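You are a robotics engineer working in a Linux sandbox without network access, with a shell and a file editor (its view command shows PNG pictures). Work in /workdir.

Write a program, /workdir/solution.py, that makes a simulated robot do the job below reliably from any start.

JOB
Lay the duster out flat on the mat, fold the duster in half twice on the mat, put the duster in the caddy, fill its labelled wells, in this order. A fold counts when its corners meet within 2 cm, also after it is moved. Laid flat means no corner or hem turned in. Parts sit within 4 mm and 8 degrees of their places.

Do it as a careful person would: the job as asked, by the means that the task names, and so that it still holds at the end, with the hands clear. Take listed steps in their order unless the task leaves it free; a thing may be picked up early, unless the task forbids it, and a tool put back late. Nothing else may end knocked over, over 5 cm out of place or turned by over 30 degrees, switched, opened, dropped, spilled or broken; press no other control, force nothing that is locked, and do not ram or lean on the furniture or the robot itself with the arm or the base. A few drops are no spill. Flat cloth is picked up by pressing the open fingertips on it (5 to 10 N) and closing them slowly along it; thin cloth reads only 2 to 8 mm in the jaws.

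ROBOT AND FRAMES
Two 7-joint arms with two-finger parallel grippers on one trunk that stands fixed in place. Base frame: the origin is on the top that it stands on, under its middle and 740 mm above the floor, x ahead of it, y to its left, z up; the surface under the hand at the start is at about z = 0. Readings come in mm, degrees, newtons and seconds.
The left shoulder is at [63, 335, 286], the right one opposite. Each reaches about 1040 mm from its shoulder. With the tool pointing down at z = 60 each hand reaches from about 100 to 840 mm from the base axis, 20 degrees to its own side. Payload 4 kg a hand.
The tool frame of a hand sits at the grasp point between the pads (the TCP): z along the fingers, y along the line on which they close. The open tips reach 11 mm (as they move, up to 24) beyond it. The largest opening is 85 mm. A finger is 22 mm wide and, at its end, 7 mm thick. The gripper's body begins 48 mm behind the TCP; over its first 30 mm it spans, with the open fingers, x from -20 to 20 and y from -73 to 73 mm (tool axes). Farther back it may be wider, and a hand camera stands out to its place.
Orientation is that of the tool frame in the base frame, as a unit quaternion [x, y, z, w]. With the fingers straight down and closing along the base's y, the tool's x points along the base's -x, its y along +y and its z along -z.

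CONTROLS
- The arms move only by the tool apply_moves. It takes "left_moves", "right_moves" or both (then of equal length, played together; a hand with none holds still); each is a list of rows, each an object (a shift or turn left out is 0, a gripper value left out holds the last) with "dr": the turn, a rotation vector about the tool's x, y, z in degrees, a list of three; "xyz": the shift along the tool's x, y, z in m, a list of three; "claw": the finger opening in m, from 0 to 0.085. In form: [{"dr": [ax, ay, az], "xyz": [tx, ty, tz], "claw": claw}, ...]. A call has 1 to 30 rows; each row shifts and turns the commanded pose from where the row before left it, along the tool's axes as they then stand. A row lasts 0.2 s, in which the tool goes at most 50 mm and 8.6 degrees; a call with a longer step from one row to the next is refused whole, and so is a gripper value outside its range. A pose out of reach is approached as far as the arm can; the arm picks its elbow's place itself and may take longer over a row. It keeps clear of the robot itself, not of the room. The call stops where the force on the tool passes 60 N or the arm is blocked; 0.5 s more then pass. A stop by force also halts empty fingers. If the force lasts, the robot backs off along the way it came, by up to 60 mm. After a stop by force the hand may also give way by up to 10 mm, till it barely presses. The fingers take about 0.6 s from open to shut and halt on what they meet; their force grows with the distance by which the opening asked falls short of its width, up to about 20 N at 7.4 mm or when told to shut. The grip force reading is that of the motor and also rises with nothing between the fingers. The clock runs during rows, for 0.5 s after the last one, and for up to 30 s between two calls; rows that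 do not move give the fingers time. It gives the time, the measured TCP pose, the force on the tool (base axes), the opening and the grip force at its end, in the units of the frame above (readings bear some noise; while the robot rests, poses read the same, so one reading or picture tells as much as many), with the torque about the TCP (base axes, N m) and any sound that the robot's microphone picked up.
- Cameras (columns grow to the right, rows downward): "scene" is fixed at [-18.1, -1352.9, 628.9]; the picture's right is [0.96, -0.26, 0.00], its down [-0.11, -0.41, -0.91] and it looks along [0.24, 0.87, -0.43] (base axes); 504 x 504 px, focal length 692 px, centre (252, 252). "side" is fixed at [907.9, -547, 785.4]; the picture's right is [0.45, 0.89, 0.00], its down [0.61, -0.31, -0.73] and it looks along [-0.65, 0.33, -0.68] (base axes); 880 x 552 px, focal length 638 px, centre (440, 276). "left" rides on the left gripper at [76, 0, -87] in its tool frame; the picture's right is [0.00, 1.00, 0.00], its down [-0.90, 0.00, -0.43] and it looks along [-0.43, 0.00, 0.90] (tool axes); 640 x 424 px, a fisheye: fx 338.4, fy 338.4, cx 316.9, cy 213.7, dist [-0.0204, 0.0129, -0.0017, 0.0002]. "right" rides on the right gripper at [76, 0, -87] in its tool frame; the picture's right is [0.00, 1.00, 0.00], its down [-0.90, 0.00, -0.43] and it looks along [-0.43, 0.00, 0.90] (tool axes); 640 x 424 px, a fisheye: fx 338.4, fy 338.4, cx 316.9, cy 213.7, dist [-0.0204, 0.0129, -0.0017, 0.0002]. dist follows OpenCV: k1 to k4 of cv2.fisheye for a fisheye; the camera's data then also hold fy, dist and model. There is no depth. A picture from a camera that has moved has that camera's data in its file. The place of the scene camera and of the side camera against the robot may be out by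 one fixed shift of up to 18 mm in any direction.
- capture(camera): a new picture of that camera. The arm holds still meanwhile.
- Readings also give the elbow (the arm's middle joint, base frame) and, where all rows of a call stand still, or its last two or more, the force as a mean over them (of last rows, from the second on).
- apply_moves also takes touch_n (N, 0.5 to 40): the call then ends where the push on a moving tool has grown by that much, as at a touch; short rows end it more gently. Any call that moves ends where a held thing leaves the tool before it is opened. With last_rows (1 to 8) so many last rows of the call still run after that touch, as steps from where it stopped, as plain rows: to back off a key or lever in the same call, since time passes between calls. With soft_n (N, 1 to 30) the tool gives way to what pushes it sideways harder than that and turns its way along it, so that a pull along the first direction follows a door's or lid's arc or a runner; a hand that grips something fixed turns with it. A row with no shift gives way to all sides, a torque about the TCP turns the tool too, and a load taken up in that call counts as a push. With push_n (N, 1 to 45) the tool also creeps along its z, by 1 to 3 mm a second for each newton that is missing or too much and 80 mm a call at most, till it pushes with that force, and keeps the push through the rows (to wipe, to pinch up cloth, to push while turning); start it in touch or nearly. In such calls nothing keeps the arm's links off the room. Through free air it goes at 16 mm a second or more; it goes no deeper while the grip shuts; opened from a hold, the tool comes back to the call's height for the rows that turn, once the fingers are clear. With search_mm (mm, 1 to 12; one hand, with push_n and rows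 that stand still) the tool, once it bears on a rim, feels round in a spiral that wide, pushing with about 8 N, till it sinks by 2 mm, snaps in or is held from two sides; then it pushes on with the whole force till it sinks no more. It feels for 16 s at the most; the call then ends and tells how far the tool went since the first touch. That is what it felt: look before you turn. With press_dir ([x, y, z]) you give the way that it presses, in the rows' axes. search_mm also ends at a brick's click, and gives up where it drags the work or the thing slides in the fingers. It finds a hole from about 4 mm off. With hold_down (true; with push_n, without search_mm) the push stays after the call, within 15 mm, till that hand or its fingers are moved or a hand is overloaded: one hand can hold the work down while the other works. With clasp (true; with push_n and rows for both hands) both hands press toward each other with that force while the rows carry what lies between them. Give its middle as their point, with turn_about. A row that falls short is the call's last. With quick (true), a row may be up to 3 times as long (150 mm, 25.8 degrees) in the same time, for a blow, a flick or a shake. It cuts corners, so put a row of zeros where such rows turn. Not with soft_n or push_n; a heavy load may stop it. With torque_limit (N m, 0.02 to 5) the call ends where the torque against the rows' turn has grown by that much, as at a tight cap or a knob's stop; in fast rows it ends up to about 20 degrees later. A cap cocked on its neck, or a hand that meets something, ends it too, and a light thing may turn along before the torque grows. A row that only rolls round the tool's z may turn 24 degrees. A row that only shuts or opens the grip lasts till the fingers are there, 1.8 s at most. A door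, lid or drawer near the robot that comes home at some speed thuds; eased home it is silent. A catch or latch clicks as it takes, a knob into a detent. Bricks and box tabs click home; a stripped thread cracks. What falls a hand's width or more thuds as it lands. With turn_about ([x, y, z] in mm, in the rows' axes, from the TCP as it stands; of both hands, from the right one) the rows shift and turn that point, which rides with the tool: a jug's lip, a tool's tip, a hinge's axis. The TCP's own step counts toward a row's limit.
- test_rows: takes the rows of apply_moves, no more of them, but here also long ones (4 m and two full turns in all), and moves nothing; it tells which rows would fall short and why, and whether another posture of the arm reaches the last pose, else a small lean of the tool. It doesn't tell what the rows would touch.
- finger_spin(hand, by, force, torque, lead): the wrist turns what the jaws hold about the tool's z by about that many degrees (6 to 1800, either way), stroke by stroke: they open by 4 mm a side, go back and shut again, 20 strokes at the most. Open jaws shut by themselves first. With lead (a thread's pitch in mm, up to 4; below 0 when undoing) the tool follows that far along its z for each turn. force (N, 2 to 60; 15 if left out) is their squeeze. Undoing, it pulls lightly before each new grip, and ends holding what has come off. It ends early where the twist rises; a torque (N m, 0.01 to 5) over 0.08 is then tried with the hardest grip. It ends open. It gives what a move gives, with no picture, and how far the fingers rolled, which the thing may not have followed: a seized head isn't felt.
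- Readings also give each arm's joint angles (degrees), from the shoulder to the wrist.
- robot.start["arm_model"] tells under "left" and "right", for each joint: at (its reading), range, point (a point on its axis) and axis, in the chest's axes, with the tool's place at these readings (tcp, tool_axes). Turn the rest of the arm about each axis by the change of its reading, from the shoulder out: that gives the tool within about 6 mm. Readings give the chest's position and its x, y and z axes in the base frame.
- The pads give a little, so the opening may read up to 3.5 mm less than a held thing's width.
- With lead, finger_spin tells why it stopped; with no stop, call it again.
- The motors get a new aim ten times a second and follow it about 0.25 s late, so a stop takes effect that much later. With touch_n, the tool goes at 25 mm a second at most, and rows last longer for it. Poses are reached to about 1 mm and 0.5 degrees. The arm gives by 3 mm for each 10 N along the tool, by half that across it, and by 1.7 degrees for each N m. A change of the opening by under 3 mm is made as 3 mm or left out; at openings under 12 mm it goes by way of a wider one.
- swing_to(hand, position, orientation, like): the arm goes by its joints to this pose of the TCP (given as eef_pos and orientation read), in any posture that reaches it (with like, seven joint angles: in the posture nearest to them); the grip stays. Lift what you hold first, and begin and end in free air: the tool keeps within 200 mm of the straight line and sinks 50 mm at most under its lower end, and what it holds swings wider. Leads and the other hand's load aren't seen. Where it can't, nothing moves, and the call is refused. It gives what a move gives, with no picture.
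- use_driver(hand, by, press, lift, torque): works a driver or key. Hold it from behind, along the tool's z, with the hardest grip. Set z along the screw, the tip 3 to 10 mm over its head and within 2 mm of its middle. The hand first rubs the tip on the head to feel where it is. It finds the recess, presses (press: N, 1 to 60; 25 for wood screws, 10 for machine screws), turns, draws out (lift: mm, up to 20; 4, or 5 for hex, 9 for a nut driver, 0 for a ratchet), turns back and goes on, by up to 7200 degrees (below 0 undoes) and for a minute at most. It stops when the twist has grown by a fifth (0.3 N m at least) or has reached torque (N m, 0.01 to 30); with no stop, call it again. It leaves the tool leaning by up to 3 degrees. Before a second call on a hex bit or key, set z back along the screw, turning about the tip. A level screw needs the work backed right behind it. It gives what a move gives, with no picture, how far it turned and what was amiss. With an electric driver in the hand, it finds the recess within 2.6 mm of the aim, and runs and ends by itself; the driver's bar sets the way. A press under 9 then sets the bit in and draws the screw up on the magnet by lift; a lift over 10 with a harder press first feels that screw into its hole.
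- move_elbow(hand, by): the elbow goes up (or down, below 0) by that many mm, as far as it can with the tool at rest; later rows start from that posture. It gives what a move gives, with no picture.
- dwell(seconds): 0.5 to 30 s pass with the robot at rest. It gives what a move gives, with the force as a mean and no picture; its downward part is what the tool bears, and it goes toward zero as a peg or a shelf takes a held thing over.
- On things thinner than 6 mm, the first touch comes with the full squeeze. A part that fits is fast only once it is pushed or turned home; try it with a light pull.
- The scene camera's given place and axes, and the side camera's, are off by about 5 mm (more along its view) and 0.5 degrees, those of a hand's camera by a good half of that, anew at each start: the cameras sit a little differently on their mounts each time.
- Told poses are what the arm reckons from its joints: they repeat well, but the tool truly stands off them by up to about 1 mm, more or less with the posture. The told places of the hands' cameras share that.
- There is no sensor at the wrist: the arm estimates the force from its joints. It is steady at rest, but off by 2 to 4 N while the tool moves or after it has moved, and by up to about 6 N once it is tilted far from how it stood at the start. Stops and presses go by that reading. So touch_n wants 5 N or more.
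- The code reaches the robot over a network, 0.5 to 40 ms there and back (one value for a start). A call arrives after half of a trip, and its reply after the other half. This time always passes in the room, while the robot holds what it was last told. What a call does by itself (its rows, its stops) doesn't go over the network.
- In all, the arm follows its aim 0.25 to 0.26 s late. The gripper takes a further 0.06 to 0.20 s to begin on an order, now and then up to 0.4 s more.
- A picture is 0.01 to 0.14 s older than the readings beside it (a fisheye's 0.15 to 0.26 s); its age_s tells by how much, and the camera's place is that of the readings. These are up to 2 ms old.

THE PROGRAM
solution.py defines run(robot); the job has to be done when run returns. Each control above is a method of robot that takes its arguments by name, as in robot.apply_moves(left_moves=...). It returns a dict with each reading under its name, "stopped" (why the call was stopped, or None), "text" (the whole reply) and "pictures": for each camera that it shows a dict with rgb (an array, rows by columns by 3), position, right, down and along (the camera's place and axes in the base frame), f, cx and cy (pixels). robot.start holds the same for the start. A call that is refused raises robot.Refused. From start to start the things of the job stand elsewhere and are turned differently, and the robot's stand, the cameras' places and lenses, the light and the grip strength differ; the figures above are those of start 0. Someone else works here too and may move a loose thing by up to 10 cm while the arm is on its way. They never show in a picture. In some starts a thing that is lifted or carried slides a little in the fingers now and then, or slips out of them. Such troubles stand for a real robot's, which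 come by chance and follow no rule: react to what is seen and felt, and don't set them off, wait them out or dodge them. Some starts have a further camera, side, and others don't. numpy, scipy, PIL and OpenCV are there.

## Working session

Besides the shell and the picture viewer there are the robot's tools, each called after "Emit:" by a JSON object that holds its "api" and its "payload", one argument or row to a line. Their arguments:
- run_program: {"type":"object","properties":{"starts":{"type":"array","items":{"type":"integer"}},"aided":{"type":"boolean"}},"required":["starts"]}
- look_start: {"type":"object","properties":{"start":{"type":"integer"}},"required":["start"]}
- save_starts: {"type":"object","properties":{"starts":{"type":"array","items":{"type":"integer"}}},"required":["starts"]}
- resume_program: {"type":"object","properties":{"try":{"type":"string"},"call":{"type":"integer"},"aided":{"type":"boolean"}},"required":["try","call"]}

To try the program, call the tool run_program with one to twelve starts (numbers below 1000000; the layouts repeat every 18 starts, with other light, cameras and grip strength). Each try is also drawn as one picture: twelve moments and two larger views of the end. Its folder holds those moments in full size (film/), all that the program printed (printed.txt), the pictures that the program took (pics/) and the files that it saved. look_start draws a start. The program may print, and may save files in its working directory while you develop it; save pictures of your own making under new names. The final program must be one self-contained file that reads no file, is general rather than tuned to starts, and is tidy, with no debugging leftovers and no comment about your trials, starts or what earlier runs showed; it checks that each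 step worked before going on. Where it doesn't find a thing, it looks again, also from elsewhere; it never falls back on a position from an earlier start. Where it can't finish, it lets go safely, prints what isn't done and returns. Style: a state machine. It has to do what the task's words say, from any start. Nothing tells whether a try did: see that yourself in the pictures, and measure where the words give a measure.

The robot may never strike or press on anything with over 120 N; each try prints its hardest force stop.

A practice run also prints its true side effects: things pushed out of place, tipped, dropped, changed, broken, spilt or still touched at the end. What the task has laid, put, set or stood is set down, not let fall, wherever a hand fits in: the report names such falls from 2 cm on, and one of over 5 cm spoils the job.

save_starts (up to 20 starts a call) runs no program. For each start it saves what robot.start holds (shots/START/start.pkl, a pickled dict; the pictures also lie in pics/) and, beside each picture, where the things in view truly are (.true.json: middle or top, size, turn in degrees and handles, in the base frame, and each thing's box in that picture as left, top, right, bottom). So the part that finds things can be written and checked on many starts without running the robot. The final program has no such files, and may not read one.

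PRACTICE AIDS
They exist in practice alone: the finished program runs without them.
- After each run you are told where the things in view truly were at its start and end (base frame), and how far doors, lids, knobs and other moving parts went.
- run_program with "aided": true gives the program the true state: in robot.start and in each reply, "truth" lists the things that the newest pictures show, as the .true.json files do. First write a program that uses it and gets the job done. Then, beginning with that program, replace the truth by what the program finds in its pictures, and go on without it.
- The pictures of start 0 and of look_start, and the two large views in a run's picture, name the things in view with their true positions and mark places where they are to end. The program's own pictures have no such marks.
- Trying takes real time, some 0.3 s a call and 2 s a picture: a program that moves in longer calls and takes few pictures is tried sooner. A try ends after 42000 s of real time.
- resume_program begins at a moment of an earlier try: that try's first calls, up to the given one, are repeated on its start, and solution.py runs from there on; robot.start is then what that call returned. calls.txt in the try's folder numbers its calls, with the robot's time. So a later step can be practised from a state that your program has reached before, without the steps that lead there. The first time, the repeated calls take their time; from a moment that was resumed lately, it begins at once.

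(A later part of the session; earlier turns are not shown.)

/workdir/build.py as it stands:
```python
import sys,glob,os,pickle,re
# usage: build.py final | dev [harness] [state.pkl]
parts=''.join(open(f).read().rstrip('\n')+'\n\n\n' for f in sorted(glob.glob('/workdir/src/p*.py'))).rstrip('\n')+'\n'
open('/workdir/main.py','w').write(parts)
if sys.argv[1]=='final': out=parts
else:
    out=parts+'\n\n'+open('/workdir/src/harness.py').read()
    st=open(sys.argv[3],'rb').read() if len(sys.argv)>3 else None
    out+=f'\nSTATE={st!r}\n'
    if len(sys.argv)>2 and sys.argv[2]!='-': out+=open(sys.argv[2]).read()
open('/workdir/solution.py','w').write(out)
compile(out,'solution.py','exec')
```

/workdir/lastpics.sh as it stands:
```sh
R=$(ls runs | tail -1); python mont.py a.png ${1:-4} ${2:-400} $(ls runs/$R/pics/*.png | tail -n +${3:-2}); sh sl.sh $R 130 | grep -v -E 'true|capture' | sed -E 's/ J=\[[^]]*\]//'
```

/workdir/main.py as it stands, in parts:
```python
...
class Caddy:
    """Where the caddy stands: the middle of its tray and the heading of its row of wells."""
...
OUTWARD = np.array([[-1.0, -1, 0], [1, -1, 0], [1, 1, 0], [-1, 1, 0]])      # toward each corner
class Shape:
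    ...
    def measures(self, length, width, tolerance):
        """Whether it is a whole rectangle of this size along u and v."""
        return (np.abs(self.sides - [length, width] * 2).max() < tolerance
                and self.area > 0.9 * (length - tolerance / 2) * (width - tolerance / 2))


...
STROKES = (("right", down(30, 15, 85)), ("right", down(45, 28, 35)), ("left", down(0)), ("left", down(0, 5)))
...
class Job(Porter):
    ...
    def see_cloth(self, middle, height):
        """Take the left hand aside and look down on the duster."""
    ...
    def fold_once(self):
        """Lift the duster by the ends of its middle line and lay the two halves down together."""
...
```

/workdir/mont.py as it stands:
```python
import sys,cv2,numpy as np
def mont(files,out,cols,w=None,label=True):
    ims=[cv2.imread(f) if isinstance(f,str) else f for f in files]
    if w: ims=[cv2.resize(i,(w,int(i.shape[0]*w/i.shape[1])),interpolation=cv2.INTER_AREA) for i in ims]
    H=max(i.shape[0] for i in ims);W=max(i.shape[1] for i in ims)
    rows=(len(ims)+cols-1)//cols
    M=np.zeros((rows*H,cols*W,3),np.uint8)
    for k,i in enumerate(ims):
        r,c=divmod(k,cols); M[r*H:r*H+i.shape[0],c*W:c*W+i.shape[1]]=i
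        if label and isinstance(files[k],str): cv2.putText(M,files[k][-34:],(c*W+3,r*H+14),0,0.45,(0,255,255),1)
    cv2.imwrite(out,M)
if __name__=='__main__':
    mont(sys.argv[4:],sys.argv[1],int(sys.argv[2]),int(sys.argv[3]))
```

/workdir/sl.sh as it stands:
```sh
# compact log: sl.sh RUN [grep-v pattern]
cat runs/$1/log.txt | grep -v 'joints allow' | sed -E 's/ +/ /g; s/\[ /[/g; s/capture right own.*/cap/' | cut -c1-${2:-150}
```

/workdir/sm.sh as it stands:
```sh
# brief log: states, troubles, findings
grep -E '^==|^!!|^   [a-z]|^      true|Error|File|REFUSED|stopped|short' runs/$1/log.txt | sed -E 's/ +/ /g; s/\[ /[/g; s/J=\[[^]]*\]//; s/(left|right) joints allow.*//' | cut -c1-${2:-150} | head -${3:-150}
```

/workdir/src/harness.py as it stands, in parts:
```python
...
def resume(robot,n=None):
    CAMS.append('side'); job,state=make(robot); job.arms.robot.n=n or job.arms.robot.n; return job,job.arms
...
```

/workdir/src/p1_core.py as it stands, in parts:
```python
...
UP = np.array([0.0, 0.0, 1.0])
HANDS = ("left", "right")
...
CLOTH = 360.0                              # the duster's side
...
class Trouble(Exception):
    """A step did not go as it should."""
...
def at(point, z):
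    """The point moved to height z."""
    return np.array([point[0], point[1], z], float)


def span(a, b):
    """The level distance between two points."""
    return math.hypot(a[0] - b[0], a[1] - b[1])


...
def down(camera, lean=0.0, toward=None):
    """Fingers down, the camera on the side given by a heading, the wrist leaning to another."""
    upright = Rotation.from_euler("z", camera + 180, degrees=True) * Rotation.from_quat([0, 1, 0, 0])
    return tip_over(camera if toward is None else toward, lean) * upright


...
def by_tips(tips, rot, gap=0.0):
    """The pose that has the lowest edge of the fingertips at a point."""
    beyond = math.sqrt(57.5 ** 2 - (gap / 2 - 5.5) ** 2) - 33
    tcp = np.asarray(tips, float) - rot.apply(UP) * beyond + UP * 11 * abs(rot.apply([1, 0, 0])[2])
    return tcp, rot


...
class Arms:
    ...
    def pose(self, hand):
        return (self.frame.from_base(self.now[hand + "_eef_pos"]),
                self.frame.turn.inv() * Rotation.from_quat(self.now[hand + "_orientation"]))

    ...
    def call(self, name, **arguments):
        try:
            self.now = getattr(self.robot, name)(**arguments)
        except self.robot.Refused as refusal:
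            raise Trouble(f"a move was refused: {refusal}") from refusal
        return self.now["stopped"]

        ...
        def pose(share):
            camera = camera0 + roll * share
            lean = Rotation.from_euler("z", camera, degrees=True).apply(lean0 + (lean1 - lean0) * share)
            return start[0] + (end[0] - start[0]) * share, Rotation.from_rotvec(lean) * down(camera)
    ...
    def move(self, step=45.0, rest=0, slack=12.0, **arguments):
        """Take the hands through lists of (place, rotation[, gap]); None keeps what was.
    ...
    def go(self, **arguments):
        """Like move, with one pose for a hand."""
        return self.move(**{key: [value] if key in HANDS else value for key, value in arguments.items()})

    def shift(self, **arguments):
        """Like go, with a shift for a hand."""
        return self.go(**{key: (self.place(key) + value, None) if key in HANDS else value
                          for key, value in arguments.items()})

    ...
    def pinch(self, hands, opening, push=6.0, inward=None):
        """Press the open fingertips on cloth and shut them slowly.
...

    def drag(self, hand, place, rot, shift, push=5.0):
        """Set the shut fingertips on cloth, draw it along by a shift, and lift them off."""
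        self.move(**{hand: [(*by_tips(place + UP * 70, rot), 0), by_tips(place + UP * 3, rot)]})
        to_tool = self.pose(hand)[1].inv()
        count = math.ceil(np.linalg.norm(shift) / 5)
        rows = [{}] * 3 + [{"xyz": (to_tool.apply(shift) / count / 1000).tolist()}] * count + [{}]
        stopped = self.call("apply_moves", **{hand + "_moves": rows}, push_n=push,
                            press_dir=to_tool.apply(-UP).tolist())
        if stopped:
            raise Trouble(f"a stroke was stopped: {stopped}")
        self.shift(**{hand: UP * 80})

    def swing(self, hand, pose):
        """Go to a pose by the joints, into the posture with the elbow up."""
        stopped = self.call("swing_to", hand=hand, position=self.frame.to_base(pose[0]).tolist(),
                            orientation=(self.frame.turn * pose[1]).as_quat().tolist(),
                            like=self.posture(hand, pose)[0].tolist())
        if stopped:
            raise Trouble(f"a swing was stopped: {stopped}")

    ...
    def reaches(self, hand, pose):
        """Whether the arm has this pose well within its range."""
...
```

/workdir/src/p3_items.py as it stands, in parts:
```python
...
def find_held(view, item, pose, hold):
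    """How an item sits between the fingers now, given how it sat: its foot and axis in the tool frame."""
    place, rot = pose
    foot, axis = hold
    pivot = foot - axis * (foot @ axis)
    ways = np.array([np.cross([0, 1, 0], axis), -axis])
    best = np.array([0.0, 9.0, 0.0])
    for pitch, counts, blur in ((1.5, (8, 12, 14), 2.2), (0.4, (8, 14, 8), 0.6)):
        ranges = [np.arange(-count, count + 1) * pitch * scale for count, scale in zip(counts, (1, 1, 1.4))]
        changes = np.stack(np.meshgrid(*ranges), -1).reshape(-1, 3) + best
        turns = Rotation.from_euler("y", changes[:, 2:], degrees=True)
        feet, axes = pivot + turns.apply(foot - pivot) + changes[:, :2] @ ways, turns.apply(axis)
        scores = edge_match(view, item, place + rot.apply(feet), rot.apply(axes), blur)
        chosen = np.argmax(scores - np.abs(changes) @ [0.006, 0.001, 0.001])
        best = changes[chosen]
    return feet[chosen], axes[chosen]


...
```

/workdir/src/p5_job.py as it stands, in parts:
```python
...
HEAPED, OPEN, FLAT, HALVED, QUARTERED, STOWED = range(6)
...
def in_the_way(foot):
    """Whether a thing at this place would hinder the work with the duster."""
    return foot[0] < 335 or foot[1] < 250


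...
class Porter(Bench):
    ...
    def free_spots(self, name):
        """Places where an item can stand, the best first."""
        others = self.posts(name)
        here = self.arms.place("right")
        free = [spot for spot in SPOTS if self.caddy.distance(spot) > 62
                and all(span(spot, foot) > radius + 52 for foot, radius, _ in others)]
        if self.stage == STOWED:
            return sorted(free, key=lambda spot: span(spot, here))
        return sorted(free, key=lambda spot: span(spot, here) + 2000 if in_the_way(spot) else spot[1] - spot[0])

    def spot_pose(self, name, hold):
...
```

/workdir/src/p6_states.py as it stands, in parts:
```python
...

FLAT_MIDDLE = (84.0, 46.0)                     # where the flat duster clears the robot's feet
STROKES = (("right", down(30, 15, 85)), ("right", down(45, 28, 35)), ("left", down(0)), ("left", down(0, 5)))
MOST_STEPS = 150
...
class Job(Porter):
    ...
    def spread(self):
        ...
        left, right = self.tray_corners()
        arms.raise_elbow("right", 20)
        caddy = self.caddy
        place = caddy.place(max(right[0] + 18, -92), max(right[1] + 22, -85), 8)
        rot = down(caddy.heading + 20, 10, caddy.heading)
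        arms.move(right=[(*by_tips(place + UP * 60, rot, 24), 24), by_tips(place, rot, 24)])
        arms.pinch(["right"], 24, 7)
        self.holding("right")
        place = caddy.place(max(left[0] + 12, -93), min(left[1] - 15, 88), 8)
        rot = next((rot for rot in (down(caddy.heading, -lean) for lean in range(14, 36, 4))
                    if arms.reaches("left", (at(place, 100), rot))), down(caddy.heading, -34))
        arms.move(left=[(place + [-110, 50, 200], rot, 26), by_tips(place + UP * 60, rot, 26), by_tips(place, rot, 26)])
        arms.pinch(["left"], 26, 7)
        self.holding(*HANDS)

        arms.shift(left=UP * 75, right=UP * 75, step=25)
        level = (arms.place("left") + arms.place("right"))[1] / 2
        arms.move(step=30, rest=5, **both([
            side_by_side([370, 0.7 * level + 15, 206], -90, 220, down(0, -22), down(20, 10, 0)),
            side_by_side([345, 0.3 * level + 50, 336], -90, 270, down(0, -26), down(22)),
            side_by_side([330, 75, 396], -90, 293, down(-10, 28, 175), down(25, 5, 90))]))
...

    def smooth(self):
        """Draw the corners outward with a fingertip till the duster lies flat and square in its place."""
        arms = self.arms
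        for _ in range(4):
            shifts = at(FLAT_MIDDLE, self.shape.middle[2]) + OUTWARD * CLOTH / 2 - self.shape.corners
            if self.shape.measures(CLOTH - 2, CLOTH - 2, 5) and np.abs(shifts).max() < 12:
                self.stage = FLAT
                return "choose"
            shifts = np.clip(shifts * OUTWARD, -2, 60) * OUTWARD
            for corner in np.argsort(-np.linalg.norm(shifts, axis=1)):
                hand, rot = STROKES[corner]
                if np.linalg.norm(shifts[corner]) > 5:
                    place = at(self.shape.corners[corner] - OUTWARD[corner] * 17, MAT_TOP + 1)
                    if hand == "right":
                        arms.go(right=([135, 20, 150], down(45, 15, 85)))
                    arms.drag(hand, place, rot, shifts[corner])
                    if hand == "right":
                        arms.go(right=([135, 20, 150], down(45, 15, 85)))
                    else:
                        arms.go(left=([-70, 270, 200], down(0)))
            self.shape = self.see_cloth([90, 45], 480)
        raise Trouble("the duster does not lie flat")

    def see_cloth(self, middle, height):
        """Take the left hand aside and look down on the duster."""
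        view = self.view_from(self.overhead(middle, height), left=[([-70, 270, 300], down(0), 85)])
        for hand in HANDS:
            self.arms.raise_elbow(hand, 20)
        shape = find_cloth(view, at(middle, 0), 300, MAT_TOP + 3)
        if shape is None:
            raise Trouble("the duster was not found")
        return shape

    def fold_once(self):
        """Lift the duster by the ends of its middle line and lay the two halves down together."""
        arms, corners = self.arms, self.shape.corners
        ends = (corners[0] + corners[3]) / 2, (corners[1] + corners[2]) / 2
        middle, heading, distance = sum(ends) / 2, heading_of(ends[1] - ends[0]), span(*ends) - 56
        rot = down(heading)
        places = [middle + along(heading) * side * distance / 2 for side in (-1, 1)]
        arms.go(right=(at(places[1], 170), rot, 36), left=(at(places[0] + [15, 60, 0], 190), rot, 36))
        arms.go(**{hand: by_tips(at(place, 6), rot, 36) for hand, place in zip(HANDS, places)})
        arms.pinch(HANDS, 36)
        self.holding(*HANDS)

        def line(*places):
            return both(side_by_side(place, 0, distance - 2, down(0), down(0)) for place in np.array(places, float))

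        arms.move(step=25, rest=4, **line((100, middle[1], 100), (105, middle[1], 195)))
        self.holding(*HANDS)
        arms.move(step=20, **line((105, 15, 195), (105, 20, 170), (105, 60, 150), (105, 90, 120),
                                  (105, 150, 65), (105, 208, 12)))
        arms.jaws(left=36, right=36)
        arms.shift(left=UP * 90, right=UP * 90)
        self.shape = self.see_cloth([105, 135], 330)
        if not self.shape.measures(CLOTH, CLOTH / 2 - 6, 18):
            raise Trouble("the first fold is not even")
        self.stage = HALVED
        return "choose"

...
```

View /workdir/a.png

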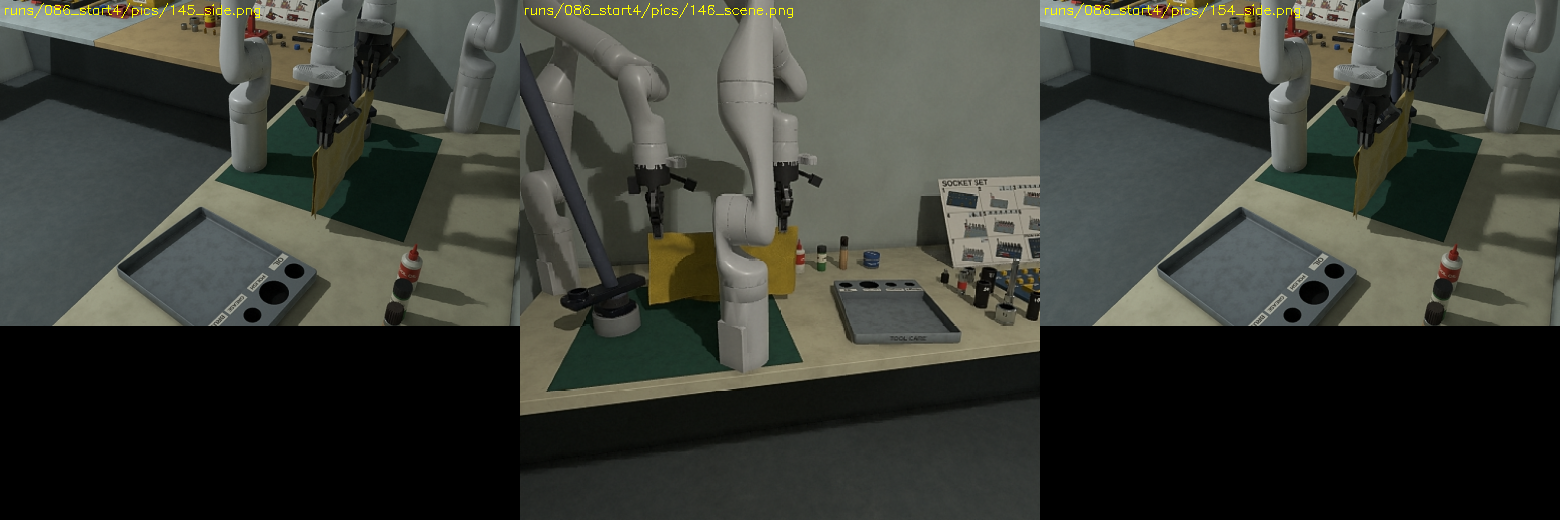

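```bash
cd /workdir; python - <<'E'
p='src/p1_core.py'; s=open(p).read()
a=s.index('    def drag(self'); b=s.index('    def swing(self')
s=s[:a]+'''    def drag(self, hand, shift, push=5.0):
        """Press the fingertips on cloth, draw it along by a shift, and keep it held down."""
        to_tool = self.pose(hand)[1].inv()
        count = int(np.linalg.norm(shift) / 5) + 1
        rows = [{}] * 3 + [{"xyz": (to_tool.apply(shift) / count / 1000).tolist()}] * count + [{}]
        stopped = self.call("apply_moves", **{hand + "_moves": rows}, push_n=push, hold_down=True,
                            press_dir=to_tool.apply(-UP).tolist())
        if stopped:
            raise Trouble(f"a stroke was stopped: {stopped}")

'''+s[b:]
open(p,'w').write(s)
E
cat > x8.py <<'E'
@guarded
def run(robot):
    job,arms=resume(robot,109)
    c=job.shape.corners
    arms.go(right=([135, 20, 150], down(45, 15, 85),0),left=([-70, 270, 200], down(0),0))
    P={h:(at(c[i]-OUTWARD[i]*17,6),STROKES[i][1]) for h,i in(('right',1),('left',3))}
    arms.move(**{h:[by_tips(p+UP*70,r),by_tips(p,r)] for h,(p,r) in P.items()})
    arms.drag('right',np.array([4,-2,0.]))
    arms.drag('left',np.array([-7,2,0.]))
    arms.drag('left',np.array([-3,2,0.]))
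    arms.shift(left=UP*80,right=UP*80)
    arms.go(right=([135, 20, 150], down(45, 15, 85)),left=([-70, 270, 200], down(0)))
    job.shape=job.see_cloth([90,45],480)
    job.fold_once()
E
python build.py dev x8.py runs/082_start4/state_109_fold_once.pkl
```

```text
(no output)
```

Emit:
{"api": "resume_program", "payload": {
  "try": "082_start4",
  "call": 109,
  "aided": true
}}

```text
start 4: the program ran to its end; ended at 231 s after 18 calls; force stops 0; side effects: none; picture: runs/087_start4/film.png
truly, at the start (base frame, mm): duster middle [393.0, -526.0, 17.0], its own corners [[247.0, -512.0, 12.0], [364.0, -676.0, 5.0], [498.0, -587.0, 5.0], [402.0, -381.0, 5.0]], 34% lying open; mat top [110.0, -103.0, 2.0], turned 45.0 degrees; caddy top [391.0, -525.0, 4.0], turned 34.0 degrees; caddy middle [423.0, -503.0, 13.0], turned -56.0 degrees; tool oil dropper middle [174.0, -436.0, 54.0], turned -32.0 degrees; polish tin middle [396.0, -254.0, 23.0], turned 71.0 degrees; grease stick middle [266.0, -404.0, 40.0], turned 110.0 degrees; round brush middle [287.0, -322.0, 53.0], turned -50.0 degrees; deep twenty-four socket middle [585.0, -682.0, 33.0], turned -57.0 degrees; spark plug socket middle [641.0, -623.0, 32.0], turned -66.0 degrees; short thirty-two socket middle [524.0, -744.0, 19.0], turned 151.0 degrees; tall socket extension middle [639.0, -740.0, 63.0], turned -75.0 degrees; deep eighteen socket middle [576.0, -797.0, 33.0], turned 165.0 degrees; drive adaptor middle [705.0, -565.0, 20.0], turned -58.0 degrees; deep twenty-seven socket middle [699.0, -679.0, 33.0], turned -60.0 degrees; short twenty-four socket middle [756.0, -619.0, 19.0], turned 175.0 degrees
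truly, at the end (base frame, mm): duster middle [280.0, -85.0, 4.0], its own corners [[85.0, -15.0, 5.0], [339.0, -270.0, 2.0], [349.0, -269.0, 1.0], [98.0, -12.0, 3.0]], 53% lying open; mat top [110.0, -103.0, 2.0], turned 45.0 degrees; caddy top [387.0, -519.0, 4.0], turned 35.0 degrees; caddy middle [419.0, -497.0, 13.0], turned -55.0 degrees; tool oil dropper middle [544.0, -162.0, 54.0], turned -62.0 degrees; polish tin middle [714.0, -333.0, 23.0], turned 71.0 degrees; grease stick middle [596.0, -213.0, 40.0], turned 110.0 degrees; round brush middle [648.0, -265.0, 53.0], turned -49.0 degrees
```

```bash
cd /workdir; sh lastpics.sh 2 700 2
```

```text
#110 t=192.5 ap l [-71.6 270.3 199.8] F=[-0.3 0.3 -0.5] gap=0.0 
#110 t=192.5 ap r [132.5 19.2 148.9] F=[-0.2 -0.9 0.8] gap=0.0 
 own [[-105, -126, 3], [253, -134, 1], [267, 223, 2], [-88, 229, 6]] D 509/509 open 1.0 top 9.0
#111 t=194.6 ap l [-68.2 212.6 31.1] F=[-1.7 -0.1 -0.8] gap=0.0 
#111 t=194.6 ap r [245.1 -107.9 32.3] F=[0.4 -0.6 0. ] gap=0.0 
 own [[-105, -126, 3], [253, -134, 1], [267, 223, 2], [-89, 229, 6]] D 509/509 open 1.0 top 9.0
#112 t=196.1 ap r [248.7 -109.4 27.3] F=[-1.2 0.1 3.6] gap=0.0 
 own [[-103, -127, 3], [256, -136, 1], [267, 223, 2], [-88, 228, 6]] D 509/509 open 1.0 top 8.0
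#113 t=197.8 ap l [-74.6 214.6 28.2] F=[-0.4 -0.3 3.8] gap=0.0 
 own [[-103, -127, 3], [256, -136, 1], [264, 223, 3], [-95, 229, 5]] D 508/508 open 1.0 top 8.0
#114 t=199.3 ap l [-77. 216.3 28.4] F=[0.4 0.2 5.1] gap=0.0 
 own [[-103, -127, 3], [256, -136, 1], [263, 223, 3], [-98, 231, 5]] D 509/509 open 1.0 top 8.0
#115 t=200.2 ap l [-77.9 217. 106.5] F=[-1.1 0.2 -0.1] gap=0.0 
#115 t=200.2 ap r [248.9 -109.7 106.3] F=[0.6 -1.8 0.8] gap=0.0 
 own [[-103, -127, 3], [255, -135, 1], [263, 223, 3], [-93, 226, 6]] D 507/507 open 1.0 top 9.0
#116 t=201.9 ap l [-71.5 269.1 200.6] F=[0.2 0.5 -0.5] gap=0.0 
#116 t=201.9 ap r [132.3 20.3 148.6] F=[-0.1 -1.3 0.7] gap=0.0 
#117 t=204.0 ap l [-70.7 268.8 300.3] F=[-1.7 1. 0.8] gap=85.1 
#117 t=204.0 ap r [88.9 -10.8 379.4] F=[0.4 -0.1 0.7] gap=85.1 
#118 cap
 cloth [[-101, -127], [255, -134], [263, 221], [-91, 225]] sides [355.9 355.5 354.7 352.4] area 0.959 blunt [15.6 17. 14.1 17. ]
== fold_once after call 118 rt=110 cpu=1
#119 t=207.8 ap l [-55.2 108.8 190.2] F=[0.3 0.7 0.6] gap=36.4 
#119 t=207.8 ap r [228.7 44.4 169.4] F=[-0.3 -1.1 0.5] gap=36.4 
#120 t=209.1 ap l [-68.9 48.2 29. ] F=[-2. 1.3 0.7] gap=36.4 
#120 t=209.1 ap r [229.2 41.8 28.4] F=[0.4 0.1 0.8] gap=36.4 
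#121 t=217.8 ap l [-68.5 48.2 27.7] F=[-2.3 1.2 5.8] gap=2.5 
#121 t=217.8 ap r [229.6 42.6 27.3] F=[0.1 -1.4 7. ] gap=2.0 
 own [[-105, -112, 3], [256, -119, 1], [264, 206, 3], [-94, 206, 7]] D 486/486 open 0.92 top 18.0
#122 t=220.7 ap l [-46.6 46.5 216.7] F=[-1.3 1.2 0.4] gap=2.5 
#122 t=220.7 ap r [250.7 45.3 217.8] F=[-0.6 -0. -2.4] gap=2.0 
 own [[-82, 40, 30], [276, 39, 29], [282, 47, 29], [-66, 47, 31]] D 364/364 open 0.09 top 207.0
#123 t=225.1 ap l [-45. 208. 37.1] F=[0.2 -0.4 1.1] gap=2.5 
#123 t=225.1 ap r [252.1 208.1 36.4] F=[-0.1 -0.3 0.6] gap=2.0 
 own [[-81, 45, 5], [281, 45, 2], [286, 52, 1], [-73, 56, 3]] D 367/367 open 0.5 top 26.0
#124 t=226.4 ap l [-45. 208. 37.1] F=[0.1 -0.3 1. ] gap=36.4 
#124 t=226.4 ap r [252.3 207.9 36.1] F=[-0.2 -0.1 0.2] gap=36.4 
 own [[-80, 45, 5], [280, 44, 2], [286, 52, 1], [-73, 56, 3]] D 366/366 open 0.53 top 17.0
#125 t=228.0 ap l [-44.6 208.1 127.2] F=[-0.9 0.6 -0.8] gap=36.4 
#125 t=228.0 ap r [253.6 207. 125.9] F=[0.4 -0.2 -0.1] gap=36.1 
#126 t=231.1 ap l [-71.3 269.7 300. ] F=[-1.5 -0.5 -0.4] gap=85.1 
#126 t=231.1 ap r [103. 80.8 227.1] F=[2.3 0. 0.4] gap=85.1 
#127 cap
 cloth [[-79, 45], [280, 45], [294, 225], [-73, 224]] sides [359. 180.9 366.6 178.5] area 0.493 blunt [14.1 24. 14.1 12.7]
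```

```bash
cd /workdir; python - <<'E'
p='src/p1_core.py'; s=open(p).read()
a=s.index('    def drag(self'); b=s.index('    def swing(self')
s=s[:a]+'''    def drag(self, **shifts):
        """Press the fingertips on cloth and draw it along by a shift for each hand."""
        count = int(max(map(np.linalg.norm, shifts.values())) / 6) + 1
        steps = {hand: self.pose(hand)[1].inv().apply(shift) / count / 1000 for hand, shift in shifts.items()}
        rows = {hand + "_moves": [{}] * 3 + [{"xyz": step.tolist()}] * count + [{}] for hand, step in steps.items()}
        stopped = self.call("apply_moves", push_n=5, **rows)
        if stopped:
            raise Trouble(f"a stroke was stopped: {stopped}")

'''+s[b:]
open(p,'w').write(s)
p='src/p6_states.py'; s=open(p).read()
a=s.index('    def smooth(self'); b=s.index('    def see_cloth(self')
s=s[:a]+'''    def smooth(self):
        """Draw opposite corners to their places with the fingertips, till the duster lies flat and square."""
        arms = self.arms
        ready = {"right": ([135, 20, 150], down(45, 15, 85), 0), "left": ([0, 250, 170], down(0), 0)}
        for _ in range(5):
            corners = self.shape.corners
            shifts = at(FLAT_MIDDLE, corners[0, 2]) + OUTWARD * (CLOTH / 2 - 2) - corners
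            misses = np.linalg.norm(shifts, axis=1)
            if self.shape.measures(CLOTH - 4, CLOTH - 4, 6) and misses.max() < 13:
                self.stage = FLAT
                return "choose"
            pair = dict(zip(("right", "left"), (0, 2) if misses[::2].max() > misses[1::2].max() else (1, 3)))
            poses = {hand: by_tips(at(corners[i] - OUTWARD[i] * 17, 6), STROKES[i]) for hand, i in pair.items()}
            arms.move(**{hand: [ready[hand], (pose[0] + UP * 70, pose[1]), pose] for hand, pose in poses.items()})
            arms.drag(**{hand: shifts[i] * min(1, 60 / misses[i]) for hand, i in pair.items()})
            arms.move(**{hand: [(arms.place(hand) + UP * 80, None), ready[hand]] for hand in HANDS})
            self.shape = self.see_cloth([90, 45], 480)
        raise Trouble("the duster does not lie flat")

'''+s[b:]
s=s.replace('''FLAT_MIDDLE = (84.0, 46.0) ''','''FLAT_MIDDLE = (83.0, 46.0) ''')
s=s.replace('''STROKES = (("right", down(30, 15, 85)), ("right", down(45, 28, 35)), ("left", down(0)), ("left", down(0, 5)))''','''STROKES = down(30, 15, 85), down(45, 28, 35), down(0), down(0, 5)      # how the hands reach its corners''')
s=s.replace('''middle, heading, distance = sum(ends) / 2, heading''','''middle, heading, distance = sum(ends) / 2 - [0, 4, 0], heading''')
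s=s.replace('line((100, middle[1], 100), (105, middle[1], 195))','line((90, middle[1], 100), (90, middle[1], 195))')
s=s.replace('''line((105, 15, 195), (105, 20, 170), (105, 60, 150), (105, 90, 120),
                                  (105, 150, 65), (105, 208, 12))''','''line((90, 15, 195), (90, 20, 170), (88, 60, 150), (86, 90, 120),
                                  (84, 150, 65), (84, 208, 12))''')
s=s.replace('self.see_cloth([105, 135], 330)','self.see_cloth([90, 135], 330)')
a=s.index('        place = caddy.place(max(left[0] + 12'); b=s.index('        arms.pinch(["left"], 26, 7)')
s=s[:a]+'''        for lean in range(14, 36, 4):
            rot = down(caddy.heading, -lean)
            off_wall = 2 + 11 / math.cos(math.radians(lean)) + 22 * math.tan(math.radians(lean))
            place = caddy.place(max(left[0] + 12, off_wall - Caddy.TRAY), min(left[1] - 15, 88), 8)
            if arms.reaches("left", (at(place, 100), rot)):
                break
        arms.move(left=[(place + [-110, 50, 200], rot, 26), by_tips(place + UP * 60, rot, 26), by_tips(place, rot, 26)])
'''+s[b:]
open(p,'w').write(s)
p='src/p5_job.py'; s=open(p).read()
s=s.replace('''        return sorted(free, key=lambda spot: span(spot, here) + 2000 if in_the_way(spot) else spot[1] - spot[0])''','''        return sorted(free, key=lambda spot: span(spot, here) + 2000 if in_the_way(spot)
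                      else 2 * abs(spot[1] - min(310, 560 - spot[0] / 2)) - spot[0])''')
open(p,'w').write(s)
p='src/p3_items.py'; s=open(p).read()
s=s.replace("chosen = np.argmax(scores - np.abs(changes) @ [0.006, 0.001, 0.001])","chosen = np.argmax(scores - np.abs(changes) @ [0.006, 0.001, 0.001] + 0.015 * np.minimum(changes[:, 1], 0))")
open(p,'w').write(s)
E
python build.py dev; grep -h 'held 52' runs/07*/log.txt | head -30
```

```text
   held 52 [ 1.5  0.  33.6] was [-0.4 -0.  46.2] tilt -0.3
   held 52 [ 1.   0.  35.5] was [ 1.5  0.  33.6] tilt -0.4
   held 52 [ 0.3  0.  47.2] was [-0.5  0.  46.5] tilt -0.6
   held 52 [ 0.7  0.  46.4] was [-0.5  0.  46.5] tilt -0.6
   held 52 [ 0.3  0.  45.8] was [-0.6  0.  46.6] tilt -1.1
   held 52 [-0.5  0.  47. ] was [-0.6  0.  46.6] tilt -1.1
```

Emit:
{"api": "run_program", "payload": {
  "starts": [0,3],
  "aided": true
}}

```text
start 0: the program ran to its end; ended at 193 s after 102 calls; force stops 0; side effects: none; picture: runs/088_start0/film.png
truly, at the start (base frame, mm): duster middle [408.0, -481.0, 17.0], its own corners [[263.0, -501.0, 12.0], [415.0, -634.0, 5.0], [525.0, -516.0, 5.0], [384.0, -338.0, 5.0]], 34% lying open; mat top [110.0, -103.0, 2.0], turned 45.0 degrees; caddy top [406.0, -480.0, 4.0], turned 48.0 degrees; caddy middle [432.0, -451.0, 13.0], turned -42.0 degrees; tool oil dropper middle [211.0, -404.0, 54.0], turned 60.0 degrees; polish tin middle [324.0, -250.0, 24.0], turned -98.0 degrees; grease stick middle [433.0, -179.0, 40.0], turned -55.0 degrees; round brush middle [311.0, -349.0, 53.0], turned -49.0 degrees; deep twenty-four socket middle [585.0, -682.0, 33.0], turned -57.0 degrees; spark plug socket middle [641.0, -623.0, 32.0], turned -66.0 degrees; short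 thirty-two socket middle [524.0, -744.0, 19.0], turned 151.0 degrees; tall socket extension middle [639.0, -740.0, 63.0], turned -75.0 degrees; deep eighteen socket middle [576.0, -797.0, 33.0], turned 165.0 degrees; drive adaptor middle [705.0, -565.0, 20.0], turned -58.0 degrees; deep twenty-seven socket middle [699.0, -679.0, 33.0], turned -60.0 degrees; short twenty-four socket middle [756.0, -619.0, 19.0], turned 175.0 degrees
truly, at the end (base frame, mm): duster middle [209.0, -122.0, 3.0], its own corners [[-48.0, -117.0, 3.0], [198.0, -373.0, 2.0], [457.0, -126.0, 1.0], [208.0, 126.0, 5.0]], 100% lying open; mat top [110.0, -103.0, 2.0], turned 45.0 degrees; caddy top [409.0, -481.0, 4.0], turned 46.0 degrees; caddy middle [436.0, -453.0, 13.0], turned -44.0 degrees; tool oil dropper middle [580.0, -127.0, 54.0], turned -85.0 degrees; polish tin middle [682.0, -262.0, 23.0], turned -96.0 degrees; grease stick middle [714.0, -331.0, 40.0], turned -55.0 degrees; round brush middle [630.0, -178.0, 53.0], turned -49.0 degrees
park: a move was stopped: stopped in row 11 (right hand): the held thing left the tool; the commanded pose is now the measured one
smooth: the left hand fell short of its pose

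start 3: the program ran to its end; ended at 130 s after 68 calls; force stops 0; side effects: duster is still touched; picture: runs/088_start3/film.png
truly, at the start (base frame, mm): duster middle [456.0, -515.0, 17.0], its own corners [[326.0, -582.0, 12.0], [513.0, -657.0, 5.0], [578.0, -510.0, 5.0], [387.0, -387.0, 5.0]], 35% lying open; mat top [110.0, -103.0, 2.0], turned 45.0 degrees; caddy top [454.0, -515.0, 4.0], turned 67.0 degrees; caddy middle [469.0, -479.0, 13.0], turned -23.0 degrees; tool oil dropper middle [194.0, -448.0, 54.0], turned -1.0 degrees; polish tin middle [360.0, -206.0, 24.0], turned 28.0 degrees; grease stick middle [229.0, -393.0, 40.0], turned -55.0 degrees; round brush middle [353.0, -292.0, 53.0], turned -21.0 degrees; spark plug socket middle [641.0, -623.0, 32.0], turned -66.0 degrees; deep twenty-four socket middle [585.0, -682.0, 33.0], turned -57.0 degrees; drive adaptor middle [705.0, -565.0, 20.0], turned -58.0 degrees; short thirty-two socket middle [524.0, -744.0, 19.0], turned 151.0 degrees; tall socket extension middle [639.0, -740.0, 63.0], turned -75.0 degrees; deep twenty-seven socket middle [699.0, -679.0, 33.0], turned -60.0 degrees; deep eighteen socket middle [576.0, -797.0, 33.0], turned 165.0 degrees
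truly, at the end (base frame, mm): duster middle [445.0, -508.0, 26.0], its own corners [[294.0, -531.0, 109.0], [514.0, -658.0, 5.0], [578.0, -510.0, 5.0], [367.0, -364.0, 32.0]], 39% lying open; mat top [110.0, -103.0, 2.0], turned 45.0 degrees; caddy top [454.0, -515.0, 4.0], turned 67.0 degrees; caddy middle [469.0, -479.0, 13.0], turned -23.0 degrees; tool oil dropper middle [596.0, -147.0, 54.0], turned -30.0 degrees; polish tin middle [717.0, -328.0, 23.0], turned 26.0 degrees; grease stick middle [646.0, -197.0, 40.0], turned 34.0 degrees; round brush middle [699.0, -248.0, 53.0], turned -21.0 degrees; short thirty-two socket middle [524.0, -744.0, 19.0], turned 151.0 degrees; deep twenty-four socket middle [585.0, -682.0, 33.0], turned -57.0 degrees; spark plug socket middle [641.0, -623.0, 32.0], turned -66.0 degrees; drive adaptor middle [705.0, -565.0, 20.0], turned -58.0 degrees; deep eighteen socket middle [576.0, -797.0, 33.0], turned 165.0 degrees; tall socket extension middle [639.0, -740.0, 63.0], turned -75.0 degrees; deep twenty-seven socket middle [699.0, -679.0, 33.0], turned -60.0 degrees
spread: a move was stopped: stopped in row 3 (left hand): the held thing left the tool; the commanded pose is now the measured one
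```

```bash
cd /workdir; sh sl.sh 088_start3 150 | sed -n '/== spread/,$p'; echo; sh sl.sh 088_start0 150 | sed -n '/== spread/,$p' | grep -v true; ls runs/088_start3/pics | tail -4
```

```text
== spread after call 59 rt=97 cpu=9
#60 t=107.5 ap r [459.7 -62.2 198.4] F=[0.8 -0.2 3. ] gap=85.3 J=[-57 10 -35 121 4 38 13] 
#61 cap
 true tool oil dropper [374.8 312.5 54. ] tilt 0
 cloth_tip [399.3 -5. 8. ]
 cloth_tip [491.1 -188.3 8. ]
#62 t=110.0 sw r [460.2 -62.1 198.9] F=[1.3 -0.7 0.3] gap=85.3 J=[-31 8 -4 122 -6 39 22] 
#63 t=111.8 ap r [500.4 -154.9 32.9] F=[-0.4 1.3 0.6] gap=24.3 J=[-34 40 4 110 0 40 34] 
 own [[494, -185, 9], [677, -107, 5], [619, 43, 5], [397, -6, 5]] D 298/298 open 0.35 top 55.0
#64 t=115.3 ap r [502. -154.9 30.4] F=[-0.1 -0.6 6.9] gap=2.4 J=[-34 40 4 110 0 39 34] 
 own [[482, -177, 5], [677, -107, 5], [619, 43, 5], [397, -5, 5]] D 299/299 open 0.34 top 57.0
#65 t=119.8 ap l [415.5 -17.4 34.1] F=[0.2 -1.3 0.6] gap=26.5 J=[80 74 21 35 4 53 -55] 
 own [[482, -177, 5], [677, -107, 5], [619, 43, 5], [396, -4, 5]] D 300/300 open 0.34 top 57.0
#66 t=127.8 ap l [417.6 -18.2 31.2] F=[0.1 -0.3 7.1] gap=1.9 J=[79 75 21 34 4 53 -56] 
 own [[482, -177, 5], [677, -107, 5], [619, 43, 5], [404, -11, 11]] D 288/289 open 0.34 top 57.0
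#67 t=128.9 ap l [416.1 -16. 99. ] F=[0.3 -0.1 -0.9] gap=1.1 J=[79 70 20 31 4 60 -53] 
#67 t=128.9 ap r [501. -154.6 102.5] F=[2.1 0.8 -0.3] gap=2.4 J=[-34 32 4 107 0 51 34] 
 own [[489, -180, 65], [677, -107, 5], [619, 43, 5], [399, -10, 82]] D 295/305 open 0.35 top 90.0
#68 t=130.2 ap l [395.6 12.5 147.7] F=[0.6 -0.3 -0.8] gap=0.8 J=[76 60 16 45 4 55 -41] stopped in row 3 (left hand): the held thing left the tool; the
#68 t=130.2 ap r [454.4 -154.7 148.9] F=[1.6 -0.5 -1.9] gap=2.4 J=[-33 22 6 112 -1 55 28] stopped in row 3 (left hand): the held thing left the tool; 
 own [[433, -173, 109], [678, -107, 5], [619, 43, 5], [366, -3, 32]] D 329/330 open 0.39 top 137.0
!! TROUBLE a move was stopped: stopped in row 3 (left hand): the held thing left the tool; the commanded pose is now the measured one
== recover after call 68 rt=194 cpu=9
== end rt=194

== spread after call 80 rt=130 cpu=12
#81 t=144.4 ap r [399.4 -45.6 199.4] F=[-0.4 0.3 -0.8] gap=85.2 J=[-13 2 1 129 4 38 -17] 
#82 cap
#83 t=145.6 ap r [404.4 -41.4 199.3] F=[-0.2 0.2 -1.1] gap=85.2 J=[-12 2 1 128 5 38 -19] 
#84 cap
 cloth_tip [369.5 31. 8. ]
 cloth_tip [391. -171.9 8. ]
#85 t=147.6 ap r [411.6 -142.3 33.4] F=[0.9 0.5 0. ] gap=23.5 J=[-36 34 -1 126 -2 30 14] 
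 own [[392, -170, 9], [590, -162, 5], [590, 0, 5], [365, 33, 5]] D 298/298 open 0.34 top 55.0
#86 t=150.5 ap r [412.7 -142.4 30.9] F=[1.2 -1.1 8.1] gap=2.5 J=[-37 34 -1 126 -2 29 14] 
 own [[383, -161, 5], [590, -162, 5], [590, 0, 5], [365, 33, 5]] D 298/298 open 0.34 top 56.0
#87 t=154.0 ap l [379.6 17.3 34.6] F=[1.3 -0.4 2.4] gap=26.5 J=[66 70 -2 37 8 60 -26] 
 own [[383, -161, 5], [591, -161, 5], [590, 1, 5], [366, 33, 5]] D 298/298 open 0.34 top 56.0
#88 t=161.6 ap l [381.2 16.8 31.2] F=[0.8 1.2 6.9] gap=7.2 J=[66 70 -2 37 8 59 -26] 
 own [[383, -161, 5], [591, -161, 5], [590, 1, 5], [378, 29, 5]] D 285/285 open 0.33 top 56.0
#89 t=162.7 ap l [378.6 17.1 98.8] F=[0.4 -1.3 0.2] gap=2.0 J=[66 66 -2 35 8 66 -25] 
#89 t=162.7 ap r [412.2 -142.4 103.5] F=[-1.3 -1.2 -0.4] gap=2.5 J=[-37 24 -1 123 -2 43 13] 
 own [[384, -165, 72], [591, -161, 5], [590, 1, 5], [370, 26, 64]] D 290/296 open 0.35 top 91.0
#90 t=167.0 ap l [318.9 222. 423.1] F=[1.6 -1.6 -1.8] gap=2.0 J=[45 30 -8 52 5 70 4] 
#90 t=167.0 ap r [329.7 -68.4 419.9] F=[-0.1 -0.4 -0.1] gap=2.5 J=[-25 -8 -14 93 2 98 -8] 
 own [[306, -87, 376], [353, -91, 95], [350, 262, 107], [320, 233, 388]] D 354/443 open 0.19 top 416.0
#91 t=170.9 ap l [89.7 215.8 171. ] F=[1.3 1.1 0.6] gap=2.0 J=[46 20 -9 110 8 40 0] 
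#91 t=170.9 ap r [91.4 -75.7 170.5] F=[2.5 -0.5 1.3] gap=2.5 J=[11 17 -56 133 9 63 -84] 
 own [[69, -107, 136], [322, -103, 2], [317, 254, 1], [81, 230, 137]] D 438/459 open 0.71 top 159.0
#92 t=173.6 ap l [-63.4 201.5 36.4] F=[0.6 -1.4 3.8] gap=2.0 J=[44 31 -13 137 7 12 4] 
#92 t=173.6 ap r [-63.1 -90.9 37.3] F=[0.4 -0.1 0.7] gap=2.5 J=[64 36 -33 141 21 18 -129] 
 own [[-86, -122, 6], [245, -129, 4], [260, 231, 1], [-76, 214, 4]] D 494/494 open 0.94 top 25.0
#93 t=175.0 ap l [-62.9 200.7 36.4] F=[1.1 -0.5 4. ] gap=35.2 J=[44 31 -13 137 7 12 4] 
#93 t=175.0 ap r [-63.1 -90.8 37.4] F=[0.4 -0.1 0.4] gap=35.2 J=[64 36 -33 141 21 18 -129] 
 own [[-96, -120, 3], [245, -129, 4], [261, 230, 1], [-79, 228, 3]] D 500/500 open 0.97 top 20.0
#94 t=176.3 ap l [-53. 210.9 157.1] F=[0.1 0.4 1. ] gap=35.2 J=[32 12 -22 127 -1 41 12] 
#94 t=176.3 ap r [-53.2 -95.2 157.9] F=[2.3 -0.9 -0.6] gap=35.5 J=[36 16 -61 133 1 47 -113] 
 own [[-96, -120, 3], [245, -129, 4], [261, 230, 1], [-82, 229, 4]] D 500/500 open 0.97 top 18.0
#95 t=179.2 ap l [-70.4 271. 299.3] F=[-0.2 -0.5 2.7] gap=85.2 J=[27 -4 -17 111 -1 72 2] 
#95 t=179.2 ap r [89.2 -9.8 378.4] F=[0.8 0.7 -2. ] gap=85.2 J=[45 -28 -7 114 -2 81 -6] 
#96 cap
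 cloth [[-93, -117], [246, -128], [263, 228], [-85, 224]] sides [338.5 356.6 348.2 341.3] area 0.922 blunt [14.1 15.6 15.6 17.7]
== smooth after call 96 rt=263 cpu=13
#97 t=182.8 ap l [-67.5 207.6 30.5] F=[0.8 -0.8 3.1] gap=0.0 J=[48 33 -11 132 14 21 -26] 
#97 t=182.8 ap r [236. -106.6 32.5] F=[1.7 0.1 0.7] gap=0.0 J=[-9 38 0 137 -1 34 9] 
 own [[-96, -120, 3], [245, -129, 4], [261, 230, 1], [-85, 233, 3]] D 500/500 open 0.97 top 18.0
#98 t=184.8 ap l [-78.6 207.1 28.3] F=[1.3 -1.4 3. ] gap=0.0 J=[49 33 -10 134 14 19 -26] 
#98 t=184.8 ap r [248. -110.4 27.3] F=[-0.6 0.7 4.1] gap=0.0 J=[-10 39 0 135 0 34 10] 
 own [[-102, -122, 3], [252, -131, 1], [262, 229, 1], [-95, 231, 5]] D 505/505 open 1.0 top 10.0
#99 t=187.0 ap l [-0.7 250.7 169.8] F=[-0.6 -0. 0.8] gap=0.0 J=[34 16 -17 117 6 48 -10] 
#99 t=187.0 ap r [133.1 20.4 147.4] F=[0.9 -0.2 -0.4] gap=0.0 J=[33 15 -11 127 2 53 -46] 
 own [[-102, -122, 3], [253, -129, 2], [262, 229, 1], [-93, 231, 5]] D 505/505 open 1.0 top 11.0
#100 t=189.1 ap l [-70.4 270.8 300.7] F=[-0.5 0.1 1.7] gap=85.2 J=[28 -4 -16 111 -1 72 2] 
#100 t=189.1 ap r [89.2 -8.9 378.3] F=[-0.4 0.4 -2.1] gap=85.2 J=[44 -27 -7 113 -2 81 -6] 
#101 cap
 cloth [[-98, -119], [253, -128], [263, 227], [-88, 230]] sides [351.3 355.5 351.1 349.6] area 0.951 blunt [14.1 15.5 14.1 15.5]
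#102 t=192.7 ap l [244.6 210.1 64. ] F=[1.8 0.8 0.2] gap=0.0 J=[44 52 -13 72 12 57 -14] 
#102 t=192.7 ap r [-84.4 -94.3 71.5] F=[0.4 -0.7 0.5] gap=0.0 J=[75 26 -22 137 -7 27 -105] 
!! TROUBLE the left hand fell short of its pose
== recover after call 102 rt=281 cpu=13
== end rt=281
070_right.json
070_right.png
076_right.json
076_right.png
```

```bash
cd /workdir; tail -12 runs/088_start0/log.txt | cut -c1-420; sh sm.sh 088_start0 | head -70; python mont.py a.png 2 700 runs/088_start3/pics/076_right.png runs/088_start0/pics/$(ls runs/088_start0/pics | grep right.png | tail -3 | head -1)
```

```text
      own [[-102, -122, 3], [253, -129, 2], [262, 229, 1], [-93, 231, 5]] D 505/505 open 1.0 top 11.0
#100 t=189.1 ap l [-70.4 270.8 300.7] F=[-0.5  0.1  1.7] gap=85.2 J=[ 28  -4 -16 111  -1  72   2] 
#100 t=189.1 ap r [ 89.2  -8.9 378.3] F=[-0.4  0.4 -2.1] gap=85.2 J=[ 44 -27  -7 113  -2  81  -6] 
     > left joints allow a turn about the tool's z of: [170.0, -180.0] right joints allow a turn about the tool's z of: [240.0, -270.0]
#101 capture right own [[-102, -122, 3], [253, -129, 2], [262, 229, 1], [-93, 231, 5]] D 505/505 open 1.0 top 11.0
   cloth [[-98, -119], [253, -128], [263, 227], [-88, 230]] sides [351.3 355.5 351.1 349.6] area 0.951 blunt [14.1 15.5 14.1 15.5]
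#102 t=192.7 ap l [244.6 210.1  64. ] F=[1.8 0.8 0.2] gap=0.0 J=[ 44  52 -13  72  12  57 -14] 
#102 t=192.7 ap r [-84.4 -94.3  71.5] F=[ 0.4 -0.7  0.5] gap=0.0 J=[  75   26  -22  137   -7   27 -105] 
     > right hand out of reach, approached as far as the arm can: row 14 (row 14: the arm would meet the robot's body; short by 4.0 mm and 0.0 degrees) left joints allow a turn about the tool's z of: [220.0, -200.0] right joints allow a turn about the tool's z of: [160.0, -80.0]
!! TROUBLE the left hand fell short of its pose
== recover after call 102 rt=281 cpu=13
== end rt=281
== survey after call 0 rt=0 cpu=1
 true caddy [473.8 -18.4 13. ] tilt 0
 true tool oil dropper [284.3 -141.4 54. ] tilt 0
 true polish tin [255.3 47.4 24. ] tilt 3
 true grease stick [282.1 174.7 40. ] tilt 0
 true round brush [316.1 -31.8 53. ] tilt 0
 calibrate (array([0.2, 0. , -0. , 0.1, -0.2, -0. ]), 0.12418162010135486)
 find_mat (array([109.8, -101.5, 0. ]), np.float64(44.951337234686235))
 standing 52 [257.1 47.4 0. ] 0 0.79
 lying 52 [284.4 48.6 26. ] 179 0.72
 standing 30 [284.4 175.1 0. ] 0 0.65
 lying 30 [310.3 151.9 15. ] 138 0.4
 standing 26 [318.5 -31.9 0. ] 0 0.74
 lying 26 [355.8 -8.2 13. ] -148 0.39
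 standing 35 [285.5 -141.6 0. ] 0 0.42
 lying 35 [315.8 -116.8 17.5] -141 0.3
== park after call 12 rt=22 cpu=5
 standing 30 [283.2 175.2 0. ] 0 0.63
 held 30 [-0.1 0. 54.8] was [0.6 -0. 54.8] tilt 1.1
 true grease stick [588.3 265.9 57. ] tilt 1
 held 30 [-0.5 0. 54.8] was [0.6 -0. 54.8] tilt 1.1
== park after call 24 rt=41 cpu=6
 true grease stick [588.3 265.9 40. ] tilt 0
 standing 52 [256.4 45.9 0. ] 0 0.8
 held 52 [0.5 0. 46. ] was [0.1 -0. 46.4] tilt 0.0
#32 t=56.9 ap r [356.4 217.5 63.3] F=[-1.6 1.5 -1.4] gap=0.0  stopped in row 11 (right hand): the held thing left the tool; the commanded pose is now 
 > 
!! TROUBLE a move was stopped: stopped in row 11 (right hand): the held thing left the tool; the commanded pose is now the measured one
== recover after call 32 rt=52 cpu=6
 true polish tin [342.2 166.9 23. ] tilt 0
 standing 52 [344.4 166.8 0. ] 0 0.82
 lying 52 [350.5 134.3 26. ] 106 0.78
 standing 30 [591.3 265.4 0. ] 0 0.49
 lying 30 [561.5 246.8 15. ] 32 0.41
 standing 26 [318.5 -32.3 0. ] 0 0.61
 lying 26 [355.9 -27.2 13. ] -172 0.29
 standing 35 [285.7 -141.7 0. ] 0 0.43
 lying 35 [315.4 -116.4 17.5] -141 0.28
== park after call 40 rt=66 cpu=9
 standing 52 [345. 165.5 0. ] 0 0.47
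 held 52 [0.6 0. 46.7] was [-0.2 0. 46. ] tilt -0.6
 true polish tin [516.9 290.6 42. ] tilt 1
 held 52 [0.7 0. 46.7] was [-0.2 0. 46. ] tilt -1.1
== park after call 52 rt=83 cpu=10
 true polish tin [516.9 292. 23. ] tilt 0
 standing 26 [317.7 -32.7 0. ] 0 0.86
 held 26 [-1.2 0. 66.4] was [-0.8 0. 66. ] tilt 0.0
 true round brush [420. 314. 70.] tilt 0
 held 26 [-1.2 0. 66.8] was [-0.8 0. 66. ] tilt 0.0
== park after call 64 rt=103 cpu=11
 true round brush [420.7 314.7 53. ] tilt 0
 standing 35 [286.4 -141.9 0. ] 0 0.79
 held 35 [20.4 0. 60.2] was [20.7 0. 58.1] tilt -2.7
 true caddy [478. -17. 13.] tilt 0
 true tool oil dropper [361.3 327.4 54. ] tilt 0
 held 35 [-1.9 0. 73.6] was [20.7 0. 58.1] tilt 24.6
 true tool oil dropper [355.7 321.7 56. ] tilt 24
 held 35 [9.8 0. 78.2] was [-1.9 0. 73.6] tilt -21.7
 true tool oil dropper [350. 316.1 59. ] tilt 3
 held 35 [9.2 0. 82. ] was [9.8 0. 78.2] tilt -2.2
#78 t=136.0 ap r [339.8 303.5 82.4] F=[-0.6 1.8 0.4] gap=35.2  stopped in row 3 (right hand): the force on the tool changed by as much as was asked; t
 > 
== spread after call 80 rt=130 cpu=12
 true tool oil dropper [349.3 315.4 54. ] tilt 0
 cloth_tip [369.5 31. 8. ]
 cloth_tip [391. -171.9 8. ]
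 cloth [[-93, -117], [246, -128], [263, 228], [-85, 224]] sides [338.5 356.6 348.2 341.3] area 0.922 blunt [14.1 15.6 15.6 17.7]
== smooth after call 96 rt=263 cpu=13
 cloth [[-98, -119], [253, -128], [263, 227], [-88, 230]] sides [351.3 355.5 351.1 349.6] area 0.951 blunt [14.1 15.5 14.1 15.5]
 > right hand out of reach, approached as far as the arm can: row 14 (row 14: the arm would meet the robot's body; short by 4.0 mm and 0.0 degrees) 
```

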